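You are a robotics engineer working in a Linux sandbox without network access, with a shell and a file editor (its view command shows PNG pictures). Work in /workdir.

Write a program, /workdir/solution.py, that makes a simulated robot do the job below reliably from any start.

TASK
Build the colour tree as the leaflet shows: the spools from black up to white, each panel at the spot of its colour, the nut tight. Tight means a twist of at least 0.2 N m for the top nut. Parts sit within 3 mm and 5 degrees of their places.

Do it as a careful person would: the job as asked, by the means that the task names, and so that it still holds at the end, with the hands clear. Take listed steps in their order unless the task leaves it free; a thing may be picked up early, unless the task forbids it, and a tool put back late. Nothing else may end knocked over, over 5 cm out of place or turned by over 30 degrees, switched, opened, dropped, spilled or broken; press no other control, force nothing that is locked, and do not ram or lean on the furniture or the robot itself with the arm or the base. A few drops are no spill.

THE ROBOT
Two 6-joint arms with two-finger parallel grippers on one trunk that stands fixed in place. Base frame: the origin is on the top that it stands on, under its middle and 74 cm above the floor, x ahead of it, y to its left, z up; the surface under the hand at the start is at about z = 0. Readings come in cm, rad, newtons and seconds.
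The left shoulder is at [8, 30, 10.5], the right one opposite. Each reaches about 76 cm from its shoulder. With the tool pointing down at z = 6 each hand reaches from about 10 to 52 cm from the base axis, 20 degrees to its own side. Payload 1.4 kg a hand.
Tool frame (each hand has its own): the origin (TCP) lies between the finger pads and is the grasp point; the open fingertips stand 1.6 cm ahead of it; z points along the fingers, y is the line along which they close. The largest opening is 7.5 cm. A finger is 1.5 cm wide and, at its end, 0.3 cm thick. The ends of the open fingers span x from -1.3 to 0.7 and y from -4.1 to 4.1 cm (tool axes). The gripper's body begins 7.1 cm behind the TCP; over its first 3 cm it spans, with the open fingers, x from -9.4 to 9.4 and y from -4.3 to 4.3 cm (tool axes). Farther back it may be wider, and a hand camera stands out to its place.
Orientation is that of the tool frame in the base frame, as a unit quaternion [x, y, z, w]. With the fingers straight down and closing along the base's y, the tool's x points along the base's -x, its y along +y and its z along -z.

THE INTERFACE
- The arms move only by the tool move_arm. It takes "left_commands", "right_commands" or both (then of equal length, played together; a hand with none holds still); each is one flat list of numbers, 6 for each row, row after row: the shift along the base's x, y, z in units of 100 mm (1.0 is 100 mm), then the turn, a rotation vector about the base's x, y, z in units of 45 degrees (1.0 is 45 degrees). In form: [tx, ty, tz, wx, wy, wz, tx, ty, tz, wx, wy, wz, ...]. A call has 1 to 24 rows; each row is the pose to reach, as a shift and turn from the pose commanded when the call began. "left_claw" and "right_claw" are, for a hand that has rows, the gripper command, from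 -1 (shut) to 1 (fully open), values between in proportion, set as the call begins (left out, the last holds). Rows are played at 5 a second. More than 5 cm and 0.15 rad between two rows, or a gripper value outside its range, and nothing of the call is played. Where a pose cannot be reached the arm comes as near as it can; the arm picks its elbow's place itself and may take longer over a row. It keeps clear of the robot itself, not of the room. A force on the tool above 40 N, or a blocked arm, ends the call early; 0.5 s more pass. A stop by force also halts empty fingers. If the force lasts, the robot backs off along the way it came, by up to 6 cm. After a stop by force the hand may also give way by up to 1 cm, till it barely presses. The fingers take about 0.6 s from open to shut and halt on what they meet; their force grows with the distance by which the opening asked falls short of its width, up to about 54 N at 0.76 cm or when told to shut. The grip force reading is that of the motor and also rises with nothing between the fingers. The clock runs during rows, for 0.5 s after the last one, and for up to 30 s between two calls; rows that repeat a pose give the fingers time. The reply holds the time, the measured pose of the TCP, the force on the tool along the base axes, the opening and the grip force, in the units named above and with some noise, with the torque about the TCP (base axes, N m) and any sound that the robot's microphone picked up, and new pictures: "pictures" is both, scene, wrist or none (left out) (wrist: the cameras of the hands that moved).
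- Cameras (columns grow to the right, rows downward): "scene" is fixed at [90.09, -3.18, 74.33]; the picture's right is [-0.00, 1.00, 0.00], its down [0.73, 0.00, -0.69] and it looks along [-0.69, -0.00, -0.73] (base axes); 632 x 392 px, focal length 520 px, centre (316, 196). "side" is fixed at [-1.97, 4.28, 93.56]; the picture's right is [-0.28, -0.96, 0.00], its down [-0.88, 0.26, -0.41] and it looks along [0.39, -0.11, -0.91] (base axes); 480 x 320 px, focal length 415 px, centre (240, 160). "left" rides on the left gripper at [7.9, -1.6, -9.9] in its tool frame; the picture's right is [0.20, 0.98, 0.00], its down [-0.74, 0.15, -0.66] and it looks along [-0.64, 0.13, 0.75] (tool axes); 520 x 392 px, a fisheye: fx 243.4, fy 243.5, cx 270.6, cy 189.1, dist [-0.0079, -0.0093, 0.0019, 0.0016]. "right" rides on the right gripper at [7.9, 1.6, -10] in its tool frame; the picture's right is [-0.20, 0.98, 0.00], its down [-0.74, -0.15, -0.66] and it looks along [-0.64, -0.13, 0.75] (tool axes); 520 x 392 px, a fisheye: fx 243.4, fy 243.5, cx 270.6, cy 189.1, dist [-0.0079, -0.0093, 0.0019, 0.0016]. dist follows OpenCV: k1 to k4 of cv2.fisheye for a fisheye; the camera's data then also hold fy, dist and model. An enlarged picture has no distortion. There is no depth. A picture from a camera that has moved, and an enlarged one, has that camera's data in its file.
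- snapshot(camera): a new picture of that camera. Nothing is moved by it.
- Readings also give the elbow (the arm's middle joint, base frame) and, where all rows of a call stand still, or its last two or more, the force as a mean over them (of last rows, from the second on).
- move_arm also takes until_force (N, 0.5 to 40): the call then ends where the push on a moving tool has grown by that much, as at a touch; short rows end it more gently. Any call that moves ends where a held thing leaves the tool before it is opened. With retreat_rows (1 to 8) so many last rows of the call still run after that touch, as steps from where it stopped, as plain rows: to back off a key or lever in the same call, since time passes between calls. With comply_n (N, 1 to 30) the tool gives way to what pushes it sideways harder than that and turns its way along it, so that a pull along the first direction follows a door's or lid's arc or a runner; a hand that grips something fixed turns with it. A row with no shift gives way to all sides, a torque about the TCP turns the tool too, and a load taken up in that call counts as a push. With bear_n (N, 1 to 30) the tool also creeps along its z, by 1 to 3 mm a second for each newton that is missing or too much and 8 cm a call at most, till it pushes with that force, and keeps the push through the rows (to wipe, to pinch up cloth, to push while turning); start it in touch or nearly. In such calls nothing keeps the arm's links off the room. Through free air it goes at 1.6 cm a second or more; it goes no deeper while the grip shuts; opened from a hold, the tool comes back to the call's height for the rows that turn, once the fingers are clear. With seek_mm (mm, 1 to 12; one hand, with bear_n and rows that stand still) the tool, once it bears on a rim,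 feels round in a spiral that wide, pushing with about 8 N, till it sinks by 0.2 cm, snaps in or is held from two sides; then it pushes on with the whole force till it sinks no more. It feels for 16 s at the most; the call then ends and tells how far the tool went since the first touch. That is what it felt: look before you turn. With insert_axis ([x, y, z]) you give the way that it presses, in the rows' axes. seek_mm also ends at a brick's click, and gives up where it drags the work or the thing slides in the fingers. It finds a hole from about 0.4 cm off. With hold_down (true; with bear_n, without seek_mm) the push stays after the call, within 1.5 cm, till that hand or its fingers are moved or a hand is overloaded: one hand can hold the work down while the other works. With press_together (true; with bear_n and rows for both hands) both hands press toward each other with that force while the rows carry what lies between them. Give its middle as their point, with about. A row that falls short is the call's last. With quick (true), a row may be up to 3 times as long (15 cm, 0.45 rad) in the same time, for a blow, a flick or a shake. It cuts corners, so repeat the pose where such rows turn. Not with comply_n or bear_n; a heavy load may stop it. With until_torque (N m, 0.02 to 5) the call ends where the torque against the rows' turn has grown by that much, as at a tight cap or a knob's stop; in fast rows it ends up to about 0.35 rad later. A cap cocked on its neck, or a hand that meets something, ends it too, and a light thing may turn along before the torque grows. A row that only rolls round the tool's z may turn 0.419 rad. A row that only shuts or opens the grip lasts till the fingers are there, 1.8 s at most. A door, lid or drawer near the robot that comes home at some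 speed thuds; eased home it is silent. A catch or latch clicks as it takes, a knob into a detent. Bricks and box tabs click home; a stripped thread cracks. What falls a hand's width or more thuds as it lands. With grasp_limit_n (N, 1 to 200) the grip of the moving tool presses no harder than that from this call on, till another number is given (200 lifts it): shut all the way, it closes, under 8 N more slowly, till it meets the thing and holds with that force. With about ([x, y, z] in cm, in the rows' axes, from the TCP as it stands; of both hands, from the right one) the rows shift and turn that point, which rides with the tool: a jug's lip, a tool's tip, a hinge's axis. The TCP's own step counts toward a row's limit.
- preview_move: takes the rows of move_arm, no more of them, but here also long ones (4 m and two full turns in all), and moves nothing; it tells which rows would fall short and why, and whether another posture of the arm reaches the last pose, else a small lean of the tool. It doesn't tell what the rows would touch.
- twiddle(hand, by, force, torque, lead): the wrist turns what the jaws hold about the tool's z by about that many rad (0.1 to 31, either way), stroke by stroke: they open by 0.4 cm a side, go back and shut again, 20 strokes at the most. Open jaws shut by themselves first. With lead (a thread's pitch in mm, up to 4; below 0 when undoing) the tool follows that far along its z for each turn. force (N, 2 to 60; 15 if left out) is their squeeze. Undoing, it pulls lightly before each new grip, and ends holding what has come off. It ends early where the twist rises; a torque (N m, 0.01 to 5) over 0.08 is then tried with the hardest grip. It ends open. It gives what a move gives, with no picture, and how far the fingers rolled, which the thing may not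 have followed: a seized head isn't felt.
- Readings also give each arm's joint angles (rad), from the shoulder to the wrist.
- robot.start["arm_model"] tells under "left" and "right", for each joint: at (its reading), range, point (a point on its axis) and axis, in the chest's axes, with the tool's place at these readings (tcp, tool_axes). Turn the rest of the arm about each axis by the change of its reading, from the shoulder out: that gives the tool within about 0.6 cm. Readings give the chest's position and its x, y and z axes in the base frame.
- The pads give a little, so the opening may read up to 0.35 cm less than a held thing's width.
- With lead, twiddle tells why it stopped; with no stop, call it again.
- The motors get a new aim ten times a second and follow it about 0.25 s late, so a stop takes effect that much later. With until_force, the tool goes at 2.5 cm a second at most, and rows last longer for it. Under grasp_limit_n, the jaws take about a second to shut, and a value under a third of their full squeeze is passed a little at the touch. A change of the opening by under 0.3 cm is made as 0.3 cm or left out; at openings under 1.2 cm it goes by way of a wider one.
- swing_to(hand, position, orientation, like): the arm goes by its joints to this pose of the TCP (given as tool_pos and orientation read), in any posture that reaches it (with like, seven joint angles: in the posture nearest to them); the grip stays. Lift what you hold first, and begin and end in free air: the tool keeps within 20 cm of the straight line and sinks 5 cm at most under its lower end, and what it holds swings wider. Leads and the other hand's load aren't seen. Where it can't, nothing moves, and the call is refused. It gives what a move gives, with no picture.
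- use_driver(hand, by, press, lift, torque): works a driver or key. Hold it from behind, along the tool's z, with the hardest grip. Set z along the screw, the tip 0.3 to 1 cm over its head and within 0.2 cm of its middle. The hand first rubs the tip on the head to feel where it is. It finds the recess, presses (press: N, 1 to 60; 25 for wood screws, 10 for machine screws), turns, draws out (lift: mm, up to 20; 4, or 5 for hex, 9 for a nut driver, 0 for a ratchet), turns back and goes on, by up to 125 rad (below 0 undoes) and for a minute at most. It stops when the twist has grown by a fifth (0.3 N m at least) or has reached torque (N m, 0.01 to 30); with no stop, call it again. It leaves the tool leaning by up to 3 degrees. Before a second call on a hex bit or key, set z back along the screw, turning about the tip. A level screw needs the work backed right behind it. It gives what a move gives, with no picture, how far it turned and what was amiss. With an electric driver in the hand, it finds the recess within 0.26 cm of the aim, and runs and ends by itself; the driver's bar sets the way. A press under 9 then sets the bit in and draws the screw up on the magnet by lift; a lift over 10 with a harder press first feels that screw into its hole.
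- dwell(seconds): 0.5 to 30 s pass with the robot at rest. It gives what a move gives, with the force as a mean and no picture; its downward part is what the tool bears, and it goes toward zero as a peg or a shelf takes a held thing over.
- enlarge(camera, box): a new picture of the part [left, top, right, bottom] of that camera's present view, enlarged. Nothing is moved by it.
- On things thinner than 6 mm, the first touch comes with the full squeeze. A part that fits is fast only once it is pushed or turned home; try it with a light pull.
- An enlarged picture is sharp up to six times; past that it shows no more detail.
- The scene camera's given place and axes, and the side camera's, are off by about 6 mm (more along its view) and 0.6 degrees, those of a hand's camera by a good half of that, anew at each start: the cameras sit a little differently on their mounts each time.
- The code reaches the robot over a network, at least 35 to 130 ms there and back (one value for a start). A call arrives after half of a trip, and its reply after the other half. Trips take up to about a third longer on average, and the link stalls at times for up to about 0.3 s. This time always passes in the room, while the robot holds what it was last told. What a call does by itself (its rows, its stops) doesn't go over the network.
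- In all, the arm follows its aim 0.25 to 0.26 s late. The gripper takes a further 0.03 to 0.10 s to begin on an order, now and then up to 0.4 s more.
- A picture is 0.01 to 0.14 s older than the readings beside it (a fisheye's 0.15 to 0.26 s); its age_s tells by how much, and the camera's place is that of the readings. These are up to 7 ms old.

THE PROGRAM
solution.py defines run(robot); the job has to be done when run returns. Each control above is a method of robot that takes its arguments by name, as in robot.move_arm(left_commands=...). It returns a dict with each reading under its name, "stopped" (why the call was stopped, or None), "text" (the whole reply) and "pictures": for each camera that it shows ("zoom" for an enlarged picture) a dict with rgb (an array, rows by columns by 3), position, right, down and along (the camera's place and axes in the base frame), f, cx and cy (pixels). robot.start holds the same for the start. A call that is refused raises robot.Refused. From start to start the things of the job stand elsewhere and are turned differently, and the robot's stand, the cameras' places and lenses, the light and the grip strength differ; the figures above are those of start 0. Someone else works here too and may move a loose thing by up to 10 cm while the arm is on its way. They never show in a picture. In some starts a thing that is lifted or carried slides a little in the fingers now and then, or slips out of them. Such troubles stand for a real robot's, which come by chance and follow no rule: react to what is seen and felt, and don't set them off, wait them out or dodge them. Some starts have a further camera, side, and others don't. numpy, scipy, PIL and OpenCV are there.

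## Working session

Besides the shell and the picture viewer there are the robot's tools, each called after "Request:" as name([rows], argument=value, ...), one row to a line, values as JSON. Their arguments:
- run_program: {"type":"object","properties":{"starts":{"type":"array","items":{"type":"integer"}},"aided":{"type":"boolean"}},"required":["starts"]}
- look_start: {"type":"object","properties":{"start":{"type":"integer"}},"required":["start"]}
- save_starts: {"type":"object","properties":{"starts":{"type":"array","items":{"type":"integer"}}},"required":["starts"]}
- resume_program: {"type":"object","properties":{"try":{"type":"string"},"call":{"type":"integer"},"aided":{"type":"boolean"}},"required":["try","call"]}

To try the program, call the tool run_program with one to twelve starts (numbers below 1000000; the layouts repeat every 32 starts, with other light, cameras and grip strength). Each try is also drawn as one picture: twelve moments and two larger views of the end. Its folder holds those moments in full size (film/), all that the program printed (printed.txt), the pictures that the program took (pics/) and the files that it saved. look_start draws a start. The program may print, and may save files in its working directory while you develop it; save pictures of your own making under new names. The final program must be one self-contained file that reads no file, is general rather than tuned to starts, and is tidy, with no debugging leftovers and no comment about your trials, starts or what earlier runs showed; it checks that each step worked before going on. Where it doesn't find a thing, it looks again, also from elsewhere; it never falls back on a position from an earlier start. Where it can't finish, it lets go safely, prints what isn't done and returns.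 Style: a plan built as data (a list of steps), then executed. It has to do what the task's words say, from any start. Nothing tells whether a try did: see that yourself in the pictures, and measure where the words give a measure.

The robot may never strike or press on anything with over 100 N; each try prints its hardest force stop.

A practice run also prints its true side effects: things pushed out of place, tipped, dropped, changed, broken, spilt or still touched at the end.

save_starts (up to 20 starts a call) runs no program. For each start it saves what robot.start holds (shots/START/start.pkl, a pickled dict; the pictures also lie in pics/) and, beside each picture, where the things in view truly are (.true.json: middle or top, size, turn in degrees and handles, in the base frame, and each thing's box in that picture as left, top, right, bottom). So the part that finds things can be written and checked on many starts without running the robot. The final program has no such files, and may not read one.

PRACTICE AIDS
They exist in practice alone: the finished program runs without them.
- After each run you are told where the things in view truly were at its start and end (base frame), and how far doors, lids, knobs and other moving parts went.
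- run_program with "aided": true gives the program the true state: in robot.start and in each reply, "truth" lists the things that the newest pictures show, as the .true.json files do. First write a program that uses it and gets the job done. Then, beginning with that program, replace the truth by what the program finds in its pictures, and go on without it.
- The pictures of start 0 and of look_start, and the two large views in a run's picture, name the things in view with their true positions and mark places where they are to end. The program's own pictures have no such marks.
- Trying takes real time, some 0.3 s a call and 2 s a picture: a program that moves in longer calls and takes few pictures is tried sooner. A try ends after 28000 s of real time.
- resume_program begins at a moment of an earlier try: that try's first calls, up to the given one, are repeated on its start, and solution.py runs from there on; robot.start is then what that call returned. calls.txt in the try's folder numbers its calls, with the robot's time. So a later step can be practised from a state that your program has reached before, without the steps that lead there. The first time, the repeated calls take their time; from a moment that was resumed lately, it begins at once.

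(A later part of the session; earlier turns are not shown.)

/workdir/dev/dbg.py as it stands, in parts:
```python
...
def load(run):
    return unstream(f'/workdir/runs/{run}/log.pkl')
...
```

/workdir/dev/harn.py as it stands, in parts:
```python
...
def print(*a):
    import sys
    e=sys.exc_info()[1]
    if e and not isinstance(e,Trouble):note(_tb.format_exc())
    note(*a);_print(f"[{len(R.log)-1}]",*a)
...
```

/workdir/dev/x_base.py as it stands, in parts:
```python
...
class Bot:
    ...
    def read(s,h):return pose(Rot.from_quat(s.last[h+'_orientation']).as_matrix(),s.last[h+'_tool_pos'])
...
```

```bash
cd /workdir && cat dev/m35.py; echo ------; cat dev/m14.py; echo ------; cat dev/dry.py; echo -----; cat dev/harn.py; echo -----; cat dev/lib.py dev/dbg.py; echo ----; cat dev/e16.py
```

```text
# dry runs with fallen parts: m35.py LAYOUT name count
__name__='x'
exec(open('/workdir/dev/dry.py').read().replace("_n=__name__","_n='y'"))
s,name=int(sys.argv[1]),sys.argv[2];rng=np.random.default_rng(s)
_take=take
def take(arm,name,hold):
    T=arm.scene.lying[name];t=T@hold;o.append(f"{arm.name[0]}[{lean(T)/DEG:.0f}:{np.degrees(np.arctan2(-t[2,0],-t[2,2])):.0f}{' z%.1f'%hold[2,3] if name in COLOURS else ''}]");_take(arm,name,hold)
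_sd=set_down
def set_down(arm,p):
    n=arm.load;_sd(arm,p);o.append(f"down{lean(arm.scene.lying[n])/DEG:.0f}")
_ho=hand_over
def hand_over(g):
    a=_ho(g);o.append('>'+a.name[0]+desc(inv(a.grip)));return a
for k in range(int(sys.argv[3])):
    sc=world(s);r=sc.robot=Fake(sc.robot.start);r.sc=sc;t=time.time();o=[]
    for a in sc.arms:a.errors=np.zeros(24)
    raise_hands(sc);survey(sc);sc.lying.pop(name)
    while 1:
        R=rz(rng.uniform(0,7))@(rx(rng.choice([-1,1])*np.pi/2) if name in COLOURS else ry(rng.choice([90,180] if name=='nut' else [90])*DEG))
        T=shifted(grounded(name,R),(rng.uniform(15,48),rng.uniform(-40,40),0));b=load_balls(name)
        if clearance(at(T,b[:,:3]),b[:,3],sc.things()+FIXTURES)>0.5:break
    sc.lying[name]=T
    try:(fetch_panel if name in COLOURS else fetch_round)(sc,name);o.append('OK')
    except Trouble as e:o.append(f'FAIL {e} {[f.name for f in _tb.extract_tb(e.__traceback__)[1:4]]}')
    print(s,name,at(T,middle_of(name))[:2].round(),round(heading(T[:3,2])/DEG),'gap %.1f'%clearance(at(T,b[:,:3]),b[:,3],sc.things(name),9) if name in sc.lying or 1 else '',' '.join(o),round(time.time()-t),flush=True)
------
exec(open('dev/lib.py').read())
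def world(s):
    th={}
    for f in glob.glob(f'shots/{s}/pics/*.true.json'):
        for t in json.load(open(f))['things']:th[t['name']]=t
    sc=Scene(Stub(pickle.load(open(f'shots/{s}/start.pkl','rb'))));sc.lying={n:true_pose(th[l],n) for n,l in LONG.items() if l in th}
    sc.stands={c:sc.lying[c] for c in COLOURS if c in sc.lying};sc.fence();return sc
def desc(h):return f"{np.degrees(np.arctan2(h[0,2],-h[2,2])):.0f}{'+' if h[1,1]>0 else '-'}"
if __name__=='__main__':
  print({c:len(panel_holds(c)[0]) for c in COLOURS})
  for s in map(int,sys.argv[1:]):
    sc=world(s);o=[];t=time.time();foot=sc.lying['foot']
    for n in SPOOLS+('yellow','orange','red','purple','blue','green','disc','nut'):
        if n not in sc.lying:o.append(n[:3]+'?');continue
        try:
            if n in RADIUS:
                arm,h=choose_round_pick(sc,n);direct=rod_merit(arm,n,h).max()>0
                o.append(f"{arm.name[0]}{np.degrees(np.arccos(-h[2,2])):.0f}:{pick_merit(arm,n,sc.lying[n],h[None])[0]:.1f}"+(f"/{rod_merit(arm,n,h).max():.1f}" if direct else 'R'))
                sc.lying[n]=shifted(foot,SEAT[n]*Z)
            else:
                arm,h=choose_panel_pick(sc,n);d=f"{n[:3]} {arm.name[0]}{desc(h)}:{pick_merit(arm,n,sc.lying[n],h[None])[0]:.1f}";del sc.lying[n]
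                for k in range(4):
                    m=slot_merit(arm,n,h[None])[0]
                    if m>0:break
                    arm.load,arm.grip=n,inv(h);h,P=choose_meeting(arm,sc.other(arm));arm.load=None;arm=sc.other(arm);d+=f">{arm.name[0]}{desc(h)}"
                o.append(d+f"/{m:.1f}");sc.lying[n]=slot_pose(foot,n)
        except Trouble as e:o.append(f'{n} FAIL {e}')
    print(s,' '.join(o),round(time.time()-t))
------
# kinematic dry run of the whole plan on saved layouts; vision is mocked by belief
_n=__name__;__name__='x'
exec(open('/workdir/dev/m14.py').read())
Arm.USUAL=np.zeros(24)
class Fake:
    class Refused(Exception):pass
    def __init__(s,start):s.start=start;s.r={k:v for k,v in start.items() if k!='pictures'};s.r['stopped']=None;s.r['text']='';s.calls=0;s.sc=None;s.nut=16.1;s.rows=0
    def preview_move(s,**k):return dict(text='')
    def move_arm(s,**k):
        s.calls+=1;s.r=dict(s.r,stopped=None)
        for a in s.sc.arms:
            c=k.get(a.name+'_commands')
            if c is None:continue
            c=np.reshape(c,(-1,6));T0=a.reading();P=[T0]+[nudged(T0,np.r_[r[3:]*45*DEG,r[:3]*10]) for r in c];s.rows+=len(c)
            for A,B in zip(P,P[1:]):
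                g=gap(B,A);assert norm(g[3:])<5 and norm(g[:3])<.15,g
            s.r[a.name+'_tool_pos']=P[-1][:3,3].tolist();s.r[a.name+'_orientation']=Rotation.from_matrix(P[-1][:3,:3]).as_quat().tolist()
            cl=k.get(a.name+'_claw')
            if cl is not None:
                w=(cl+1)/2*7.5
                if w<.1:
                    th={**s.sc.lying,**{b.load:b.held() for b in s.sc.arms if b.load}}
                    n=min((n for n in th if n!='foot'),key=lambda n:clearance(P[-1][None,:3,3],0,moved(SHAPE[n],th[n]),20)-(n=='nut')*.3);w=a.span
                s.r[a.name+'_gripper_width']=w
            if 'until_torque' in k:
                s.nut=max(SEAT['nut'],s.nut-.1)
                if s.nut==SEAT['nut']:s.r['stopped']='stopped by torque'
        return s.r
def locate(cam,name,T,own):return T
def look(cams,name,T,own):return Fit(T,own,90,100)
def measure(name,T,cov,focus,cams,*a):
    if name=="nut" and not cams[0].scene.holder("nut"):return shifted(T,(cams[0].scene.robot.nut-T[2,3])*Z)
    return T
def slot_is_empty(*a):return True
def survey(sc,*a):
    for a in sc.arms:a.park()
def dry(s):
    sc=world(s);r=sc.robot=Fake(sc.robot.start);r.sc=sc;t=time.time()
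    for a in sc.arms:a.errors=np.zeros(24)
    raise_hands(sc);survey(sc);o=[]
    steps=list(PLAN[2:])
    while steps:
        st=next_step(sc,steps);steps.remove(st)
        if st.part and st.part not in sc.lying and st.part not in COLOURS:o.append(st.part+'?');continue
        c=r.calls
        try:st.action(sc,*[st.part]*bool(st.part));o.append(f"{(st.part or st.title)[:3]} {r.calls-c}")
        except (Trouble,KeyError) as e:
            o.append(f"[{st.part} FAIL {e} {_tb.extract_tb(e.__traceback__)[2:4] and [f.name for f in _tb.extract_tb(e.__traceback__)[2:5]]}]");sc.lying.pop(st.part,None)
            for a in sc.arms:a.load=None;a.withdraw()
    print(s,' '.join(o),'rows',r.rows,'cpu',round(time.time()-t),flush=True)
if _n=='__main__':
    for s in sys.argv[1:]:dry(int(s))
-----

# ---- dev harness: truth-based survey, state saving, error notes
import os as _os
R=None
QUIET=[]
_print=print
def note(*a):
    with open('notes.txt','a') as f:_print(f"[{len(R.log)-1}]",*a,file=f)
def print(*a):
    import sys
    e=sys.exc_info()[1]
    if e and not isinstance(e,Trouble):note(_tb.format_exc())
    note(*a);_print(f"[{len(R.log)-1}]",*a)
def terr(sc,name,T,ref=True):
    t=R.truth.get(LONG[name])
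    if not t:return ''
    c=at(T,(2,0,6.75) if name in COLOURS else (0,0,HEIGHT[name]/2))
    return f"err{c-np.array(t['centre'])} tilt {lean(T)/DEG:.1f}/{t['tilt']}"+(f" yaw {wrap(heading(T[:3,0])-t['yaw']*DEG)/DEG:.1f}" if name in COLOURS else '')
_fit=fit;FITS=[]
RECS=Stream('fits.pkl')
_model_of=model_of
def model_of(name,*a):
    m=_model_of(name,*a);m.name=name;return m
_tree=Scene.tree
def _tr(self):
    m=_tree(self);m.name='foot';m.parts={n:inv(self.lying['foot'])@self.lying[n] for n in self.built};return m
Scene.tree=_tr
_sits=sits_well
_sway=sway
def sway(arm,slot):
    FITS.clear();a=_sway(arm,slot);t=R.truth.get(LONG[arm.load]);F=true_pose(R.truth[LONG['foot']],'foot')
    note('  sway',round(a,2),'true',t and (t['tilt'],round(at(inv(slot_pose(F,arm.load)),t['centre'])[1],2)),'w',arm.width(),fits());return a
def sits_well(sc,name,**k):
    FITS.clear();ok=None
    try:ok=_sits(sc,name,**k);return ok
    finally:g=gap(inv(sc.place_of(name))@sc.lying[name],np.eye(4));note(' sits',name,ok,fits(),g[3:],(g[:3]/DEG).round(1))
_picture=Camera.picture
def _pic(self,frame=None):
    v=_picture(self,frame);v.tag=len(R.log)-1;return v
Camera.picture=_pic
def fit(views,model,prior,cov,blockers=(),*a,**k):
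    f=_fit(views,model,prior,cov,blockers,*a,**k);FITS.append(f"{f.support:.2f}/{f.count}")
    n=getattr(model,'name',None)
    RECS.append(dict(views=[(v.tag,v.T.copy()) for v in views],name=n,parts=getattr(model,'parts',None),prior=prior,cov=cov,blockers=[(np.float32(b.corners),np.float32(b.planes)) for b in blockers],T=f.T,support=f.support,truth=R.truth.get(LONG.get(n)),call=len(R.log)-1))
    return f
def fits():
    s=' '.join(FITS[-8:]);FITS.clear();return s
_locate=locate
def locate(cam,name,T,own):
    FITS.clear()
    try:N=_locate(cam,name,T,own)
    except Trouble:note('locate failed',name,fits());raise
    note(' loc',cam.name[0],fits(),gap(N,T)[3:].round(1),terr(cam.scene,name,N));return N
_empty=slot_is_empty
def slot_is_empty(arm,T):
    FITS.clear();a=_empty(arm,T);note(' empty',a,fits(),'cant',round(arm.held()[2,1]/DEG,1));return a
_watch=watch
_look=look
def look(cams,name,T,own):
    FITS.clear();f=_look(cams,name,T,own)
    if f.count:note(' look',''.join(c.name[0] for c in cams),fits(),gap(f.T,T)[3:].round(1),terr(cams[0].scene,name,f.T))
    return f
def watch(arm,focus,*a):
    FITS.clear();b=arm.held()
    try:N=_watch(arm,focus,*a)
    except Trouble:note('watch failed',fits());raise
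    foot=arm.scene.lying['foot'];ref=slot_pose(foot,arm.load) if arm.load in COLOURS else foot
    rel=inv(ref)@N
    ax=rotvec(rel[:3,:3])/DEG if arm.load in COLOURS else np.array([lean(rel)/DEG])
    note('  w',min(FITS),len(FITS)//2,rel[:3,3],ax.round(1),'Fz',round(arm.scene.readings[arm.name+'_contact_force'][2]));return N
def audit(sc):
    if LONG['foot'] not in R.truth:return note('found',sorted(set(LONG)-set(sc.lying)),'missing')
    F=true_pose(R.truth[LONG['foot']],'foot');g=gap(sc.lying['foot'],F);A=F@inv(sc.lying['foot']);o=[]
    for n in (*COLOURS,*RADIUS):
        if n in sc.built or sc.holder(n):continue
        if n not in sc.lying:o.append(n[:3]+' MISSING');continue
        if LONG[n] not in R.truth:o.append(n[:3]+' ?');continue
        t=R.truth[LONG[n]];T=A@sc.lying[n];d=norm(at(T,(2,0,6.75) if n in COLOURS else (0,0,HEIGHT[n]/2))-t['centre']);y=wrap(heading(T[:3,0])-t['yaw']*DEG)/DEG
        o.append(f"{n[:3]} {d:.1f}"+(f"/{y:.0f}" if n in COLOURS else ''))
    note('survey foot',g[3:5].round(1),round(g[2]/DEG,1),' '.join(o),'base',[a.errors[15:17].round(1).tolist() for a in sc.arms],'t',round(sc.readings['time']))
_survey=survey
def survey(sc,*a):
    import fcntl
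    FITS.clear();lock=open(f'/tmp/lock{_os.getpid()%4}','w');fcntl.flock(lock,fcntl.LOCK_EX)
    try:_survey(sc,*a);audit(sc)
    finally:blurred.cache_clear();_ct.CDLL('libc.so.6').malloc_trim(0);lock.close()
_register=Camera.register
def _reg(self,views):
    f=_register(self,views)
    if not self.scene.built and not any(a.load for a in self.scene.arms):REG.append(f"{self.name[:2]}{FITS[-1]}")
    return f
REG=[];Camera.register=_reg
PLAN=[s._replace(action=survey) if s.action is _survey else s for s in PLAN]
_carry=carry_out
def carry_out(sc,step):
    k=[s.title for s in PLAN].index(step.title);note('>',step.title)
    if k>1:dump(sc,k)
    return _carry(sc,step)
_regain=regain_footing
def regain_footing(sc,*a):
    note('regain');return _regain(sc,*a)
def resume(r,path,k):
    sc=restore(r,path)
    for i,step in enumerate(PLAN[k:],k):
        if not carry_out(sc,step):return give_up(sc,PLAN[i:])
_run=run
def main(r):_run(r)
import ctypes as _ct
def dump(sc,tag):
    st=dict(sc={k:v for k,v in sc.__dict__.items() if k not in('robot','arms','fixed','readings','fixtures')},cams={c.name:{k:v for k,v in c.__dict__.items() if k not in('scene',)} for c in sc.arms+sc.fixed})
    for c in st['cams'].values():c['lens']=dict(c['lens'].__dict__,rgb=None)
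    st['call']=len(R.log)-1;_pk.dump(st,open(f'state_{tag}.pkl','wb'))
def restore(r,path):
    st=_pk.load(open(path,'rb'));sc=Scene.__new__(Scene);sc.__dict__.update(st['sc']);sc.built=set(sc.built);sc.__dict__.setdefault('fallen',set());sc.tried=collections.defaultdict(list);sc.robot,sc.readings=r,r.start;sc.dice=np.random.default_rng(0);sc.fence();sc.arms,sc.fixed=[],[]
    for n,d in st['cams'].items():
        c=(Arm if n in BASES else Camera).__new__(Arm if n in BASES else Camera);c.__dict__.update(d);c.scene=sc
        c.lens=View.__new__(View);c.lens.__dict__.update(d['lens']);(sc.arms if n in BASES else sc.fixed).append(c)
    return sc
def run(robot):
    global R
    R=Spy(robot)
    try:main(R)
    except Exception:note(_tb.format_exc());_print(_tb.format_exc()[-300:])
    note('cpu',round(_time.process_time()))
def which(r):
    s=r.start;g=np.r_[s['pictures']['scene']['position'],s['pictures']['left']['f']]
    return next((k for k,v in _pk.load(open('/workdir/dev/sig.pkl','rb')).items() if norm(v-g)<.02),None)
_taps=taps
def taps(arm,T,push,*s):
    for lag in _taps(arm,T,push,*s):
        note('  tap lag',round(lag,2),'Fz',round(arm.scene.readings[arm.name+'_contact_force'][2]),(inv(T)@arm.held())[:3,3]);yield lag
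def drop(arm,goal,rng):
    route=arm.route(posture(arm.base(),goal));k=rng.integers(len(route))
    arm.play(route[:k+1],rest=0);note('DROP',arm.load,arm.held()[:3,3]);arm.jaws(min(7.5,arm.width()+2.5));arm.jaws(0)
    raise Stopped('dropped')
def truly(name):
    t=R.truth.get(LONG[name]);return t and (np.array(t['centre']),t['tilt'],t['yaw'])
def drop_test(sc,todo,seed):
    rng=np.random.default_rng(seed)
    for name,count,finish in todo:
        left=[count]
        def act(sc,name):
            if sc.placed(name):return finish(sc,name)
            if name in sc.lying:note(' at',at(sc.lying[name],middle_of(name)),round(lean(sc.lying[name])/DEG),'true',truly(name))
            arm=(fetch_panel if name in COLOURS else fetch_round)(sc,name);note('FETCHED',name)
            if left[0]:
                left[0]-=1;dump(sc,f'{name}{left[0]}')
                drop(arm,(slot_entry(sc.place_of(name)) if name in COLOURS else shifted(rod_axis(arm,name,inv(arm.grip)),18.1*Z))@inv(arm.grip),rng)
            if finish:return finish(sc,name)
            set_down(arm,free_places(sc,name)[:,None]@YAWS)
        globals()['ATTEMPTS']=count+3;note('>> drops',name)
        ok=_carry(sc,Step(name,act,name));note('RESULT',name,ok,'left',left[0],'true',truly(name))
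        if not ok:
            for a in sc.arms:
                with contextlib.suppress(Trouble):
                    if a.load:give_up(sc,[])
-----
import glob as _g
for _f in sorted(_g.glob('/workdir/src/*.py'))+['/workdir/dev/spy.py','/workdir/dev/dbg.py']:exec(compile(open(_f).read(),_f,'exec'))
import pickle,json,glob,time,sys
def draw(view,model,T,blockers=(),scale=1,im=None,col=None):
    if im is None:im=cv2.resize(np.uint8(np.clip(255*(view.rgb/255)**.8,0,255)),None,fx=scale,fy=scale,interpolation=cv2.INTER_CUBIC)
    s=Samples(view,model,T,blockers)
    if len(s.uv):
        o,w=s.candidates(3);m=(w*np.exp(-.5*o**2)).max(1)
        for u,k in zip(s.uv,m):
            cv2.circle(im,tuple(np.int32(((u+.5)*scale-.5)*16)),16,col or ((0,255,0) if k>.5 else (255,255,0) if k>.2 else (255,0,255)),-1,cv2.LINE_AA,4)
    return im
def sheet(ims,path,cols=3):
    h=max(i.shape[0] for i in ims);w=max(i.shape[1] for i in ims);rows=(len(ims)+cols-1)//cols
    M=np.zeros((h*rows,w*cols,3),np.uint8)
    for k,i in enumerate(ims):M[k//cols*h:k//cols*h+i.shape[0],k%cols*w:k%cols*w+i.shape[1]]=i
    cv2.imwrite(path,M[...,::-1])
np.set_printoptions(precision=2,suppress=True,linewidth=170)

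def load(run):
    return unstream(f'/workdir/runs/{run}/log.pkl')
def unstream(p):
    o=[]
    with open(p,'rb') as f:
        try:
            while 1:o.append(pickle.load(f))
        except (EOFError,pickle.UnpicklingError):pass
    return o[0] if isinstance(o[0],list) else o
def pic(p):
    return p if p['rgb'].ndim==3 else dict(p,rgb=cv2.imdecode(p['rgb'],cv2.IMREAD_COLOR))
class Stub:
    def __init__(s,start):s.start=start
def truths(run):
    th={}
    for n,k,r in load(run):
        if isinstance(r,dict):
            for t in r.get('truth') or []:th.setdefault(t['name'],t)
    return {n:true_pose(th[l],n) for n,l in LONG.items() if l in th}
class Replay:
    class Refused(Exception):pass
    class Done(BaseException):pass
    def __init__(s,run,upto=None):
        s.log=[e for e in load(run) if e[0]!='mark'];s.start=s.log[0][2];s.i=0;s.upto=upto or len(s.log)-1
    def __getattr__(s,name):
        def g(**k):
            if s.i>=s.upto:raise s.Done('end')
            s.i+=1;n,kk,r=s.log[s.i]
            if n!=name or kk.get('camera')!=k.get('camera'):raise s.Done(f'diverged at {s.i}: {n} vs {name}')
            if isinstance(r,str):raise s.Refused(r)
            return dict(r,text=r.get('text',''),pictures={c:pic(p) for c,p in (r.get('pictures') or {}).items()})
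        return g
class Recs:
    def __init__(s,d):
        d=d if d[0]=='/' else '/workdir/runs/'+d
        s.log=unstream(d+'/log.pkl');s.r=unstream(d+'/fits.pkl')
    def views(s,rec):
        out=[]
        for tag,T in rec['views']:
            v=View(pic(list(s.log[tag][2]['pictures'].values())[0]));v.T=T.copy();out.append(v)
        return out
    def model(s,rec):return tree_model(rec.get('parts') or {}) if rec['name']=='foot' else model_of(rec['name'])
    def blockers(s,rec):return [Solid(np.float64(c),np.float64(p)) for c,p in rec['blockers']]
    def show(s,rec,k=-1,T=None,scale=1):
        return draw(s.views(rec)[k],s.model(rec),rec['T'] if T is None else T,s.blockers(rec),scale)
def state(run,tag,call=None):
    """scene as dumped, with the readings of the last move up to call"""
    g={};exec(open('/workdir/dev/harn.py').read().split('def restore')[1].split('def run(')[0].join(['def restore','']),globals())
    log=load(run);rd=[e[2] for e in log[:(call or len(log))+1] if isinstance(e[2],dict) and 'time' in e[2] and 'left_tool_pos' in e[2]][-1]
    return restore(Stub(rd),f'/workdir/runs/{run}/state_{tag}.pkl')
def nearest(arm,q,opening=None,cargo=None):
    sc=arm.scene
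    named=[(n,moved(SHAPE[n],T)) for n,T in sc.lying.items()]+[('stand',[s for T in sc.stands.values() for s in moved(STAND,T)]),('fix',FIXTURES),('leaf',sc.fixtures[len(FIXTURES):]),('table',[TABLE]),('other',sc.other(arm).solids())]
    return sorted((round(float(arm.clearance(q[None],s,opening,cargo)[0]),2),n) for n,s in named)[:3]
Stub.Refused=KeyError
Stub.preview_move=lambda s,**k:dict(text='')
def album(run,tag,a,b):
    """the surveys of calls a..b, with the cameras' errors as dumped in a state; and the truths seen in them"""
    sc=state(run,tag,a);log=load(run);sv=[];th={}
    for i in range(a,b+1):
        n,k,r=log[i]
        if not isinstance(r,dict):continue
        for t in r.get('truth') or []:th[t['name']]=t
        if n=='move_arm':sc.readings=r
        if n in('snapshot','enlarge'):
            cam=next(c for c in sc.arms+sc.fixed if c.name==k['camera'])
            if n=='enlarge' and cam in sc.arms and k['box']!=[140,0,400,200]:continue
            sv.append(record(cam,View(pic(list(r['pictures'].values())[0]),cam.place(cam.errors)@inv(cam.given()))))
    return sc,sv,th
----
_enter=enter
def grid(arm,T,*sights):
    g=_taps(arm,T,0.65,*sights);lag=next(g);arm.slide(arm.aim,[.5,1,1.5]);aim=shifted(arm.aim,-.5*Z);note('grid first',round(lag,2))
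    for offs in([(0,y) for y in np.arange(-.35,.36,.07)],[(x,None) for x in np.arange(-.36,.37,.12)]):
        o=[];ins=[]
        for x,y in offs:
            y=mid if y is None else y
            stroke(arm,aim);steer(arm,T@pose((x,y,HOVER)));aim=arm.aim;p=(inv(T)@arm.held())[:3,3]
            arm.slide(aim,np.linspace(0,-1,7)[1:]);lag=1-(p[2]-(inv(T)@arm.held())[2,3]);arm.slide(arm.aim,[.5,1,1.5])
            o.append(f"({p[0]:.2f},{p[1]:.2f}){lag:.2f}")
            if lag<.26:ins.append(y)
        mid=np.mean(ins) if ins else 0;note('grid',' '.join(o));stroke(arm,aim);watch(arm,*sights)
def enter(arm,T,*sights):
    if S==41 and arm.load in('black','yellow','blue'):grid(arm,T,*sights)
    _enter(arm,T,*sights)
def main(r):
    global S
    S=which(r);note('start',S)
    if S==41:return _run(r)
    sc=Scene(r);raise_hands(sc);survey(sc)
    if S==38:drop_test(sc,[('black',2,thread_on),('yellow',2,plug_in)],1)
    elif S==66:drop_test(sc,[('nut',2,None),('orange',1,plug_in),('disc',1,None)],2)
    elif S==70:drop_test(sc,[('disc',0,None),('red',1,plug_in),('white',1,None)],3)
    else:
        steps=[s for s in PLAN[7:13]]
        while steps:
            st=next_step(sc,steps);steps.remove(st);globals()['ATTEMPTS']=3
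            if not carry_out(sc,st):give_up(sc,[st])
```

```bash
cd /workdir; ls runs | tail -30; df -h /workdir | tail -1
```

```text
036_start40
036_start41
036_start66
036_start70
037_start100
037_start102
037_start103
037_start104
037_start105
037_start108
037_start109
037_start111
037_start96
037_start98
038_start128
038_start130
038_start135
038_start136
038_start141
038_start143
039_start161
039_start162
039_start163
039_start165
039_start167
039_start168
039_start170
039_start171
039_start174
039_start175
/dev/vda        252G   29G   53G  36% /
```

```bash
cd /workdir && tail -40 runs/039_start168/notes.txt; ls runs/039_start168; grep -n -i "trouble\|regain\|survey" runs/039_start167/notes.txt runs/039_start175/notes.txt runs/039_start163/notes.txt
```

```text
[0] > raise the hands
[2] > find the parts
[83] survey foot [-1.1  2.8] 0.6 red 0.3/1 ora 0.3/0 yel 0.4/0 gre 0.1/1 blu 0.1/-1 pur 0.3/-0 bla 0.1 dar 0.2 mid 0.1 lig 0.2 whi 0.1 dis 0.0 nut 0.3 base [[-2.9, 2.5], [-2.1, 2.4]] t 113
[83] > put the black spool on the rod
[88]  loc r 0.81/174 [0.1 0.2 0.1] err[-0.97  2.68  0.08] tilt 0.3/0
[95]  loc r 0.65/192 [-0.  0. -0.] err[-0.89  2.55  0.1 ] tilt 0.3/0
[107]   w 0.66/318 3 [-0.43 -0.19 18.01] [0.6] Fz 0
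[120]   w 0.65/367 3 [-0.02  0.02 16.56] [0.7] Fz 1
[121]   tap lag -0.04 Fz 1 [ 0.03 -0.01 -0.78]
[137]  sits black True 0.85/643 0.89/392 0.93/552 0.75/210 0.73/184 0.81/138 [ 0.03 -0.   -0.01] [ 0.1  0.2 -0. ]
[137] > put the dark grey spool on the rod
[142] locate failed dark grey 0.10/192
[142] Trouble with "put the dark grey spool on the rod": it is not where it was
[142] regain
[224] survey foot [-1.1  2.8] 0.6 red 0.3/1 ora 0.3/0 yel 0.4/0 gre 0.2/1 blu 0.1/-1 pur 0.4/-0 dar 0.0 mid 0.1 lig 0.1 whi 0.2 dis 0.1 nut 0.3 base [[-3.0, 2.4], [-2.1, 2.4]] t 299
[229] Trouble with "put the dark grey spool on the rod": no hand can reach it
[229] regain
[310] survey foot [-1.1  2.8] 0.6 red 0.3/1 ora 0.3/0 yel 0.4/1 gre 0.2/1 blu 0.2/-1 pur 0.4/-0 dar 0.1 mid 0.1 lig 0.0 whi 0.1 dis 0.1 nut 0.4 base [[-3.0, 2.5], [-2.1, 2.4]] t 434
[315] Trouble with "put the dark grey spool on the rod": no hand can reach it
[315] regain
[397] survey foot [-1.1  2.8] 0.6 red 0.3/1 ora 0.3/0 yel 0.4/1 gre 0.2/1 blu 0.1/-1 pur 0.3/-0 dar 0.1 mid 0.1 lig 0.0 whi 0.2 dis 0.1 nut 0.4 base [[-3.0, 2.5], [-2.2, 2.4]] t 566
[402] Trouble with "put the dark grey spool on the rod": no hand can reach it
[402] regain
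[484] survey foot [-1.1  2.8] 0.6 red 0.3/1 ora 0.2/0 yel 0.3/1 gre 0.2/1 blu 0.1/-1 pur 0.4/-0 dar 0.1 mid 0.1 lig 0.1 whi 0.1 dis 0.1 nut 0.3 base [[-3.1, 2.4], [-2.2, 2.4]] t 704
[489] Trouble with "put the dark grey spool on the rod": no hand can reach it
[489] regain
[572] survey foot [-1.1  2.8] 0.6 red 0.3/1 ora 0.3/-0 yel 0.4/1 gre 0.2/1 blu 0.1/-1 pur 0.3/-0 dar 0.1 mid 0.1 lig 0.0 whi 0.2 dis 0.1 nut 0.3 base [[-3.1, 2.5], [-2.2, 2.5]] t 842
[577] Trouble with "put the dark grey spool on the rod": no hand can reach it
[577] Not done: put the dark grey spool on the rod; put the middle grey spool on the rod; put the light grey spool on the rod; put the white spool on the rod; put the yellow panel in its slot; put the orange panel in its slot; put the red panel in its slot; put the purple panel in its slot; put the blue panel in its slot; put the green panel in its slot; put the disc on the rod; screw the nut on tight; see that the red panel still stands upright; see that the orange panel still stands upright; see that the yellow panel still stands upright; see that the green panel still stands upright; see that the blue panel still stands upright; see that the purple panel still stands upright; clear the hands
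[577] cpu 420
calls.txt
film
film.png
fits.pkl
log.pkl
notes.txt
pics
printed.txt
solution.py
state_2.pkl
state_3.pkl
runs/039_start167/notes.txt:3:[83] survey foot [0.1 0.5] 0.3 red 0.3/-0 ora 0.5/-0 yel 0.2/-0 gre 0.5/-0 blu 0.4/0 pur 0.5/-0 bla 0.1 dar 0.1 mid 0.3 lig 0.1 whi 0.0 dis 0.1 nut 0.2 base [[-0.1, 0.0], [0.0, 0.2]] t 106
runs/039_start167/notes.txt:167:[1016] Trouble with "screw the nut on tight": the left arm was stopped in row 5 (left hand): the held thing left the tool; the commanded pose is now the measured one
runs/039_start167/notes.txt:168:[1016] regain
runs/039_start167/notes.txt:169:[1098] survey foot [0.1 0.5] 0.3 nut 0.2 base [[0.0, -0.0], [-0.3, 0.2]] t 1345
runs/039_start167/notes.txt:174:[1129] Trouble with "screw the nut on tight": the left arm was stopped in row 15 (left hand): the held thing left the tool; the commanded pose is now the measured one
runs/039_start167/notes.txt:175:[1129] regain
runs/039_start167/notes.txt:176:[1212] survey foot [0.1 0.5] 0.3 nut 0.6 base [[0.0, 0.0], [-0.2, 0.2]] t 1540
runs/039_start167/notes.txt:177:[1212] Trouble with "screw the nut on tight": no hand can reach it
runs/039_start167/notes.txt:178:[1212] regain
runs/039_start167/notes.txt:179:[1292] survey foot [0.1 0.5] 0.3 nut 0.6 base [[0.0, 0.0], [-0.3, 0.3]] t 1667
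runs/039_start167/notes.txt:181:[1300] Trouble with "screw the nut on tight": something is in the way of the left hand
runs/039_start167/notes.txt:182:[1300] regain
runs/039_start167/notes.txt:183:[1383] survey foot [0.1 0.5] 0.3 nut 0.6 base [[-0.0, -0.0], [-0.3, 0.3]] t 1812
runs/039_start167/notes.txt:184:[1383] Trouble with "screw the nut on tight": no hand can reach it
runs/039_start167/notes.txt:185:[1383] regain
runs/039_start167/notes.txt:186:[1464] survey foot [0.1 0.5] 0.3 nut 0.6 base [[-0.0, -0.0], [-0.3, 0.3]] t 1942
runs/039_start167/notes.txt:187:[1464] Trouble with "screw the nut on tight": no hand can reach it
runs/039_start175/notes.txt:3:[81] survey foot [-0.  0.] -0.3 red 0.1/0 ora 0.4/0 yel 0.3/0 gre 0.2/0 blu 0.4/0 pur 0.5/0 bla 0.2 dar 0.3 mid 0.1 lig 0.1 whi 0.1 dis 0.0 nut 0.3 base [[-0.1, 0.5], [-0.6, 0.0]] t 100
runs/039_start175/notes.txt:35:[278] Trouble with "put the white spool on the rod": the left arm was stopped in row 7 (left hand): the held thing left the tool; the commanded pose is now the measured one
runs/039_start175/notes.txt:36:[278] regain
runs/039_start175/notes.txt:37:[418] survey foot [-0.  0.] -0.3 red 0.2/0 ora 0.2/0 yel 0.3/1 gre 0.2/0 blu 0.2/0 pur 0.3/0 whi MISSING dis 0.1 nut 0.1 base [[-0.0, 0.4], [-0.5, 0.2]] t 614
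runs/039_start175/notes.txt:38:[418] Trouble with "put the white spool on the rod": it is not to be found
runs/039_start175/notes.txt:39:[418] regain
runs/039_start175/notes.txt:40:[550] survey foot [-0.  0.] -0.3 red 0.2/0 ora 0.3/0 yel 0.3/0 gre 0.2/0 blu 0.3/0 pur 0.4/1 whi MISSING dis 0.1 nut 0.3 base [[-0.0, 0.4], [-0.4, 0.2]] t 909
runs/039_start175/notes.txt:41:[550] Trouble with "put the white spool on the rod": it is not to be found
runs/039_start175/notes.txt:42:[550] regain
runs/039_start175/notes.txt:43:[688] survey foot [-0.  0.] -0.3 red 0.1/0 ora 0.3/0 yel 0.3/0 gre 0.2/0 blu 0.2/0 pur 0.5/1 whi MISSING dis 0.0 nut 0.1 base [[-0.0, 0.4], [-0.5, 0.3]] t 1210
runs/039_start175/notes.txt:44:[688] Trouble with "put the white spool on the rod": it is not to be found
runs/039_start175/notes.txt:45:[688] regain
runs/039_start175/notes.txt:46:[820] survey foot [-0.  0.] -0.3 red 0.2/0 ora 0.3/0 yel 0.3/0 gre 0.2/0 blu 0.2/0 pur 0.3/0 whi MISSING dis 0.1 nut 0.1 base [[-0.0, 0.4], [-0.4, 0.3]] t 1504
runs/039_start175/notes.txt:47:[820] Trouble with "put the white spool on the rod": it is not to be found
runs/039_start175/notes.txt:48:[820] regain
runs/039_start175/notes.txt:49:[951] survey foot [-0.  0.] -0.3 red 0.1/0 ora 0.3/0 yel 0.3/0 gre 0.2/0 blu 0.3/0 pur 0.4/0 whi MISSING dis 0.1 nut 0.1 base [[-0.0, 0.4], [-0.4, 0.3]] t 1782
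runs/039_start175/notes.txt:50:[951] Trouble with "put the white spool on the rod": it is not to be found
runs/039_start163/notes.txt:3:[83] survey foot [-0.1 -0.4] -0.3 red 0.2/0 ora 0.5/1 yel 0.1/0 gre 0.2/0 blu 0.3/1 pur 0.4/1 bla 0.0 dar 0.1 mid 0.4 lig 0.0 whi 0.3 dis 0.5 nut 0.8 base [[0.8, -0.1], [0.4, 0.2]] t 110
runs/039_start163/notes.txt:79:[692] Trouble with "put the yellow panel in its slot": it does not go in
runs/039_start163/notes.txt:80:[692] regain
runs/039_start163/notes.txt:81:[779] survey foot [-0.1 -0.4] -0.3 red 0.2/1 ora 0.4/1 gre 0.2/1 blu 0.2/1 pur 0.3/1 dis 0.4 nut 0.9 base [[0.9, -0.1], [0.6, 0.3]] t 876
runs/039_start163/notes.txt:189:[1374] Trouble with "screw the nut on tight": the left arm was stopped in row 7 (left hand): the held thing left the tool; the commanded pose is now the measured one
runs/039_start163/notes.txt:190:[1374] regain
runs/039_start163/notes.txt:191:[1456] survey foot [-0.1 -0.4] -0.3 nut 0.6 base [[1.0, -0.2], [0.6, 0.1]] t 1728
runs/039_start163/notes.txt:195:[1481] Trouble with "screw the nut on tight": it is not where it was
runs/039_start163/notes.txt:196:[1481] regain
runs/039_start163/notes.txt:197:[1562] survey foot [-0.1 -0.4] -0.3 nut 0.2 base [[1.0, -0.2], [0.6, 0.1]] t 1894
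```

View /workdir/runs/039_start168/film.png

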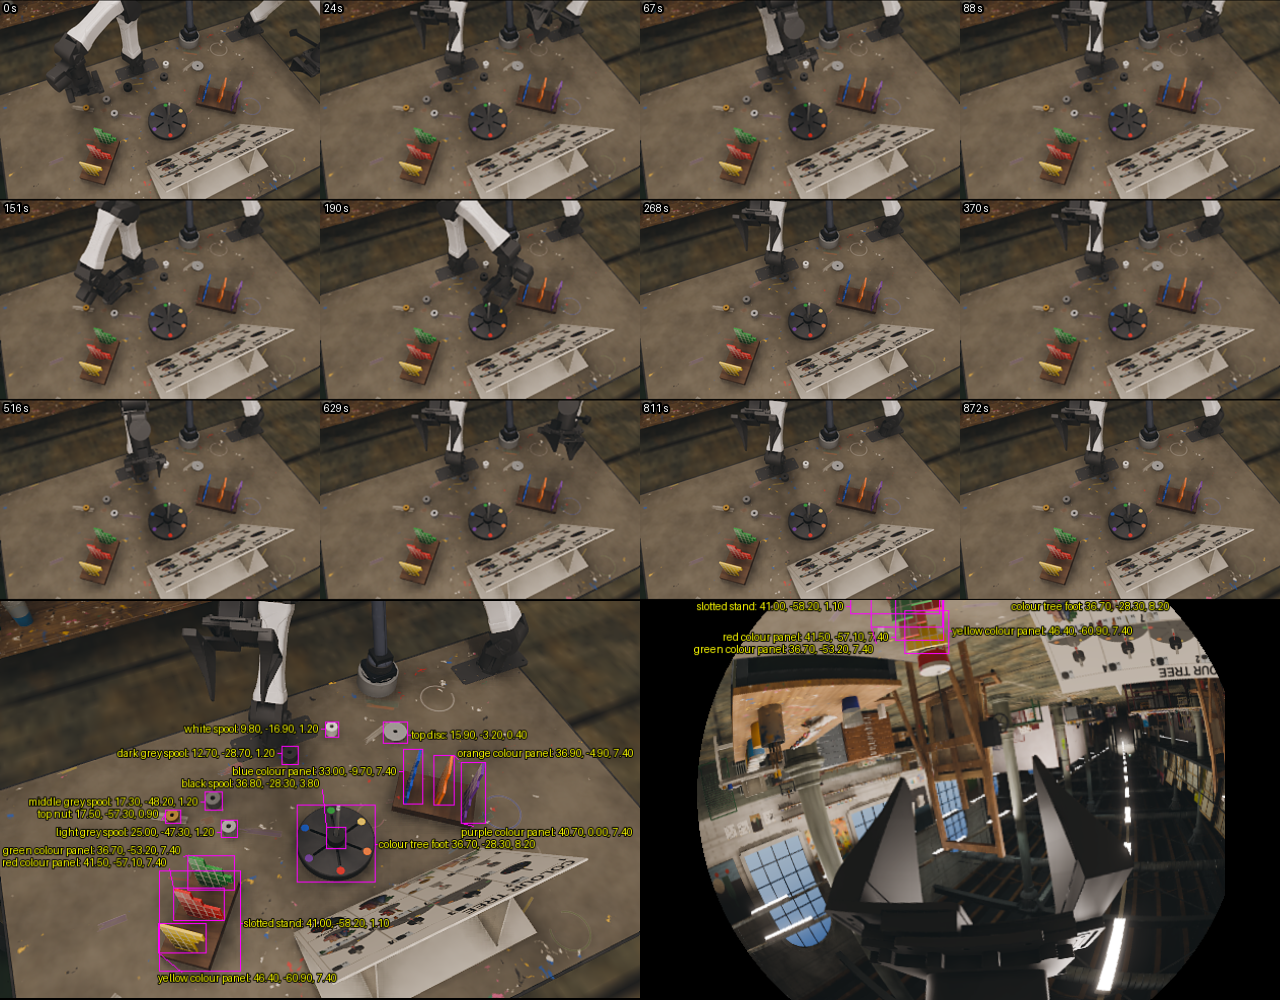

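```bash
cd /workdir && export OMP_NUM_THREADS=1 OPENBLAS_NUM_THREADS=1 && cat > /tmp/a.py <<'E'
exec(open('/workdir/dev/lib.py').read())
log=load('039_start168')
for i in range(224,231):
    n,k,r=log[i];print(i,n,list(k)[:2],len(list(k.values())[0])//6 if 'commands' in list(k)[0] else '',(r.get('text','') if isinstance(r,dict) else r)[:600] if n=='preview_move' else '')
E
python3 /tmp/a.py; cat dev/spy.py; sed -n 222,232p runs/039_start168/calls.txt
```

```text
224 move_arm ['right_commands'] 16 
225 preview_move ['right_commands'] 21 right hand would fall short: row 18, 19, 20, 21 (row 18: the arm would meet the robot's body; short by 2.0 cm and 0.0 rad; no clear posture reaches the last pose from here; it does with the tool turned by [-0.175, 0.157, 0.122] rad about the base axes)
226 preview_move ['right_commands'] 18 right hand would fall short: row 13, 14, 15, 16, 17, 18 (row 13: the arm would meet the robot's body; short by 0.7 cm and 0.0 rad; no clear posture reaches the last pose from here; it does with the tool turned by [0.279, 0.297, -0.314] rad about the base axes)
227 preview_move ['right_commands'] 18 right hand would fall short: row 10, 11, 12, 13, 14, 15, 16, 17, 18 (row 10: the arm would meet the robot's body; short by 0.7 cm and 0.07 rad; no clear posture reaches the last pose from here)
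228 preview_move ['right_commands'] 17 right hand would fall short: row 12, 13, 14, 15, 16, 17 (row 12: the arm would meet the robot's body; short by 0.4 cm and 0.0 rad; no clear posture reaches the last pose from here; it does with the tool turned by [-0.401, 0.227, 0.227] rad about the base axes)
229 preview_move ['right_commands'] 17 right hand would fall short: row 12, 13, 14, 15, 16, 17 (row 12: the arm would meet the robot's body; short by 0.8 cm and 0.0 rad; no clear posture reaches the last pose from here; it does with the tool turned by [0.017, 0.244, -0.105] rad about the base axes)
230 move_arm ['left_commands', 'left_claw'] 2 


# ---- dev only: logs every call for replay
import pickle as _pk, traceback as _tb, time as _time
class Stream:
    def __init__(s,p):s.p=p;s.f=None;s.n=0
    def append(s,e):
        s.f=s.f or open(s.p,'wb');_pk.dump(e,s.f);s.f.flush();s.n+=1
    def __len__(s):return s.n
class Spy:
    def __init__(s,robot):
        s._r=robot;s.start=robot.start;s.Refused=robot.Refused;s.log=Stream('log.pkl');s.log.append(('start',{},robot.start));s.truth={}
        s._see(robot.start)
    def _see(s,r):
        for t in r.get('truth',[]) or []:s.truth[t['name']]=t
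    def __getattr__(s,name):
        f=getattr(s._r,name)
        def g(**k):
            try:r=f(**k)
            except s.Refused as e:
                s.log.append((name,k,'REFUSED '+str(e)));raise
            s._see(r)
            slim={a:b for a,b in r.items() if a!='text' or name!='move_arm' or r.get('stopped') or 'sound' in b or 'seek_mm' in k}
            if r.get('pictures'):slim['pictures']={c:dict(p,rgb=cv2.imencode('.png',np.ascontiguousarray(p['rgb']),[cv2.IMWRITE_PNG_COMPRESSION,1])[1]) for c,p in r['pictures'].items()}
            s.log.append((name,dict(k),slim));return r
        return g
    def save(s):pass
LONG={'foot':'colour tree foot','disc':'top disc','nut':'top nut',**{c:c+' colour panel' for c in COLOURS},**{c:c+' spool' for c in SPOOLS}}
def true_pose(t,name):
    R=rz(t['yaw']*DEG);c=np.array(t['centre'],float)
    if name in COLOURS:return pose(c-R@[2,0,6.75],R)
    return pose([c[0],c[1],t['foot_top_z'][0]],R)
np.set_printoptions(precision=2,suppress=True,linewidth=170)
222 294.6 s snapshot
223 294.8 s enlarge
224 298.7 s move_arm
225 328.8 s preview_move
226 328.9 s preview_move
227 329.1 s preview_move
228 329.2 s preview_move
229 329.4 s preview_move
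230 330.4 s move_arm
231 331.5 s move_arm
232 331.8 s snapshot
```

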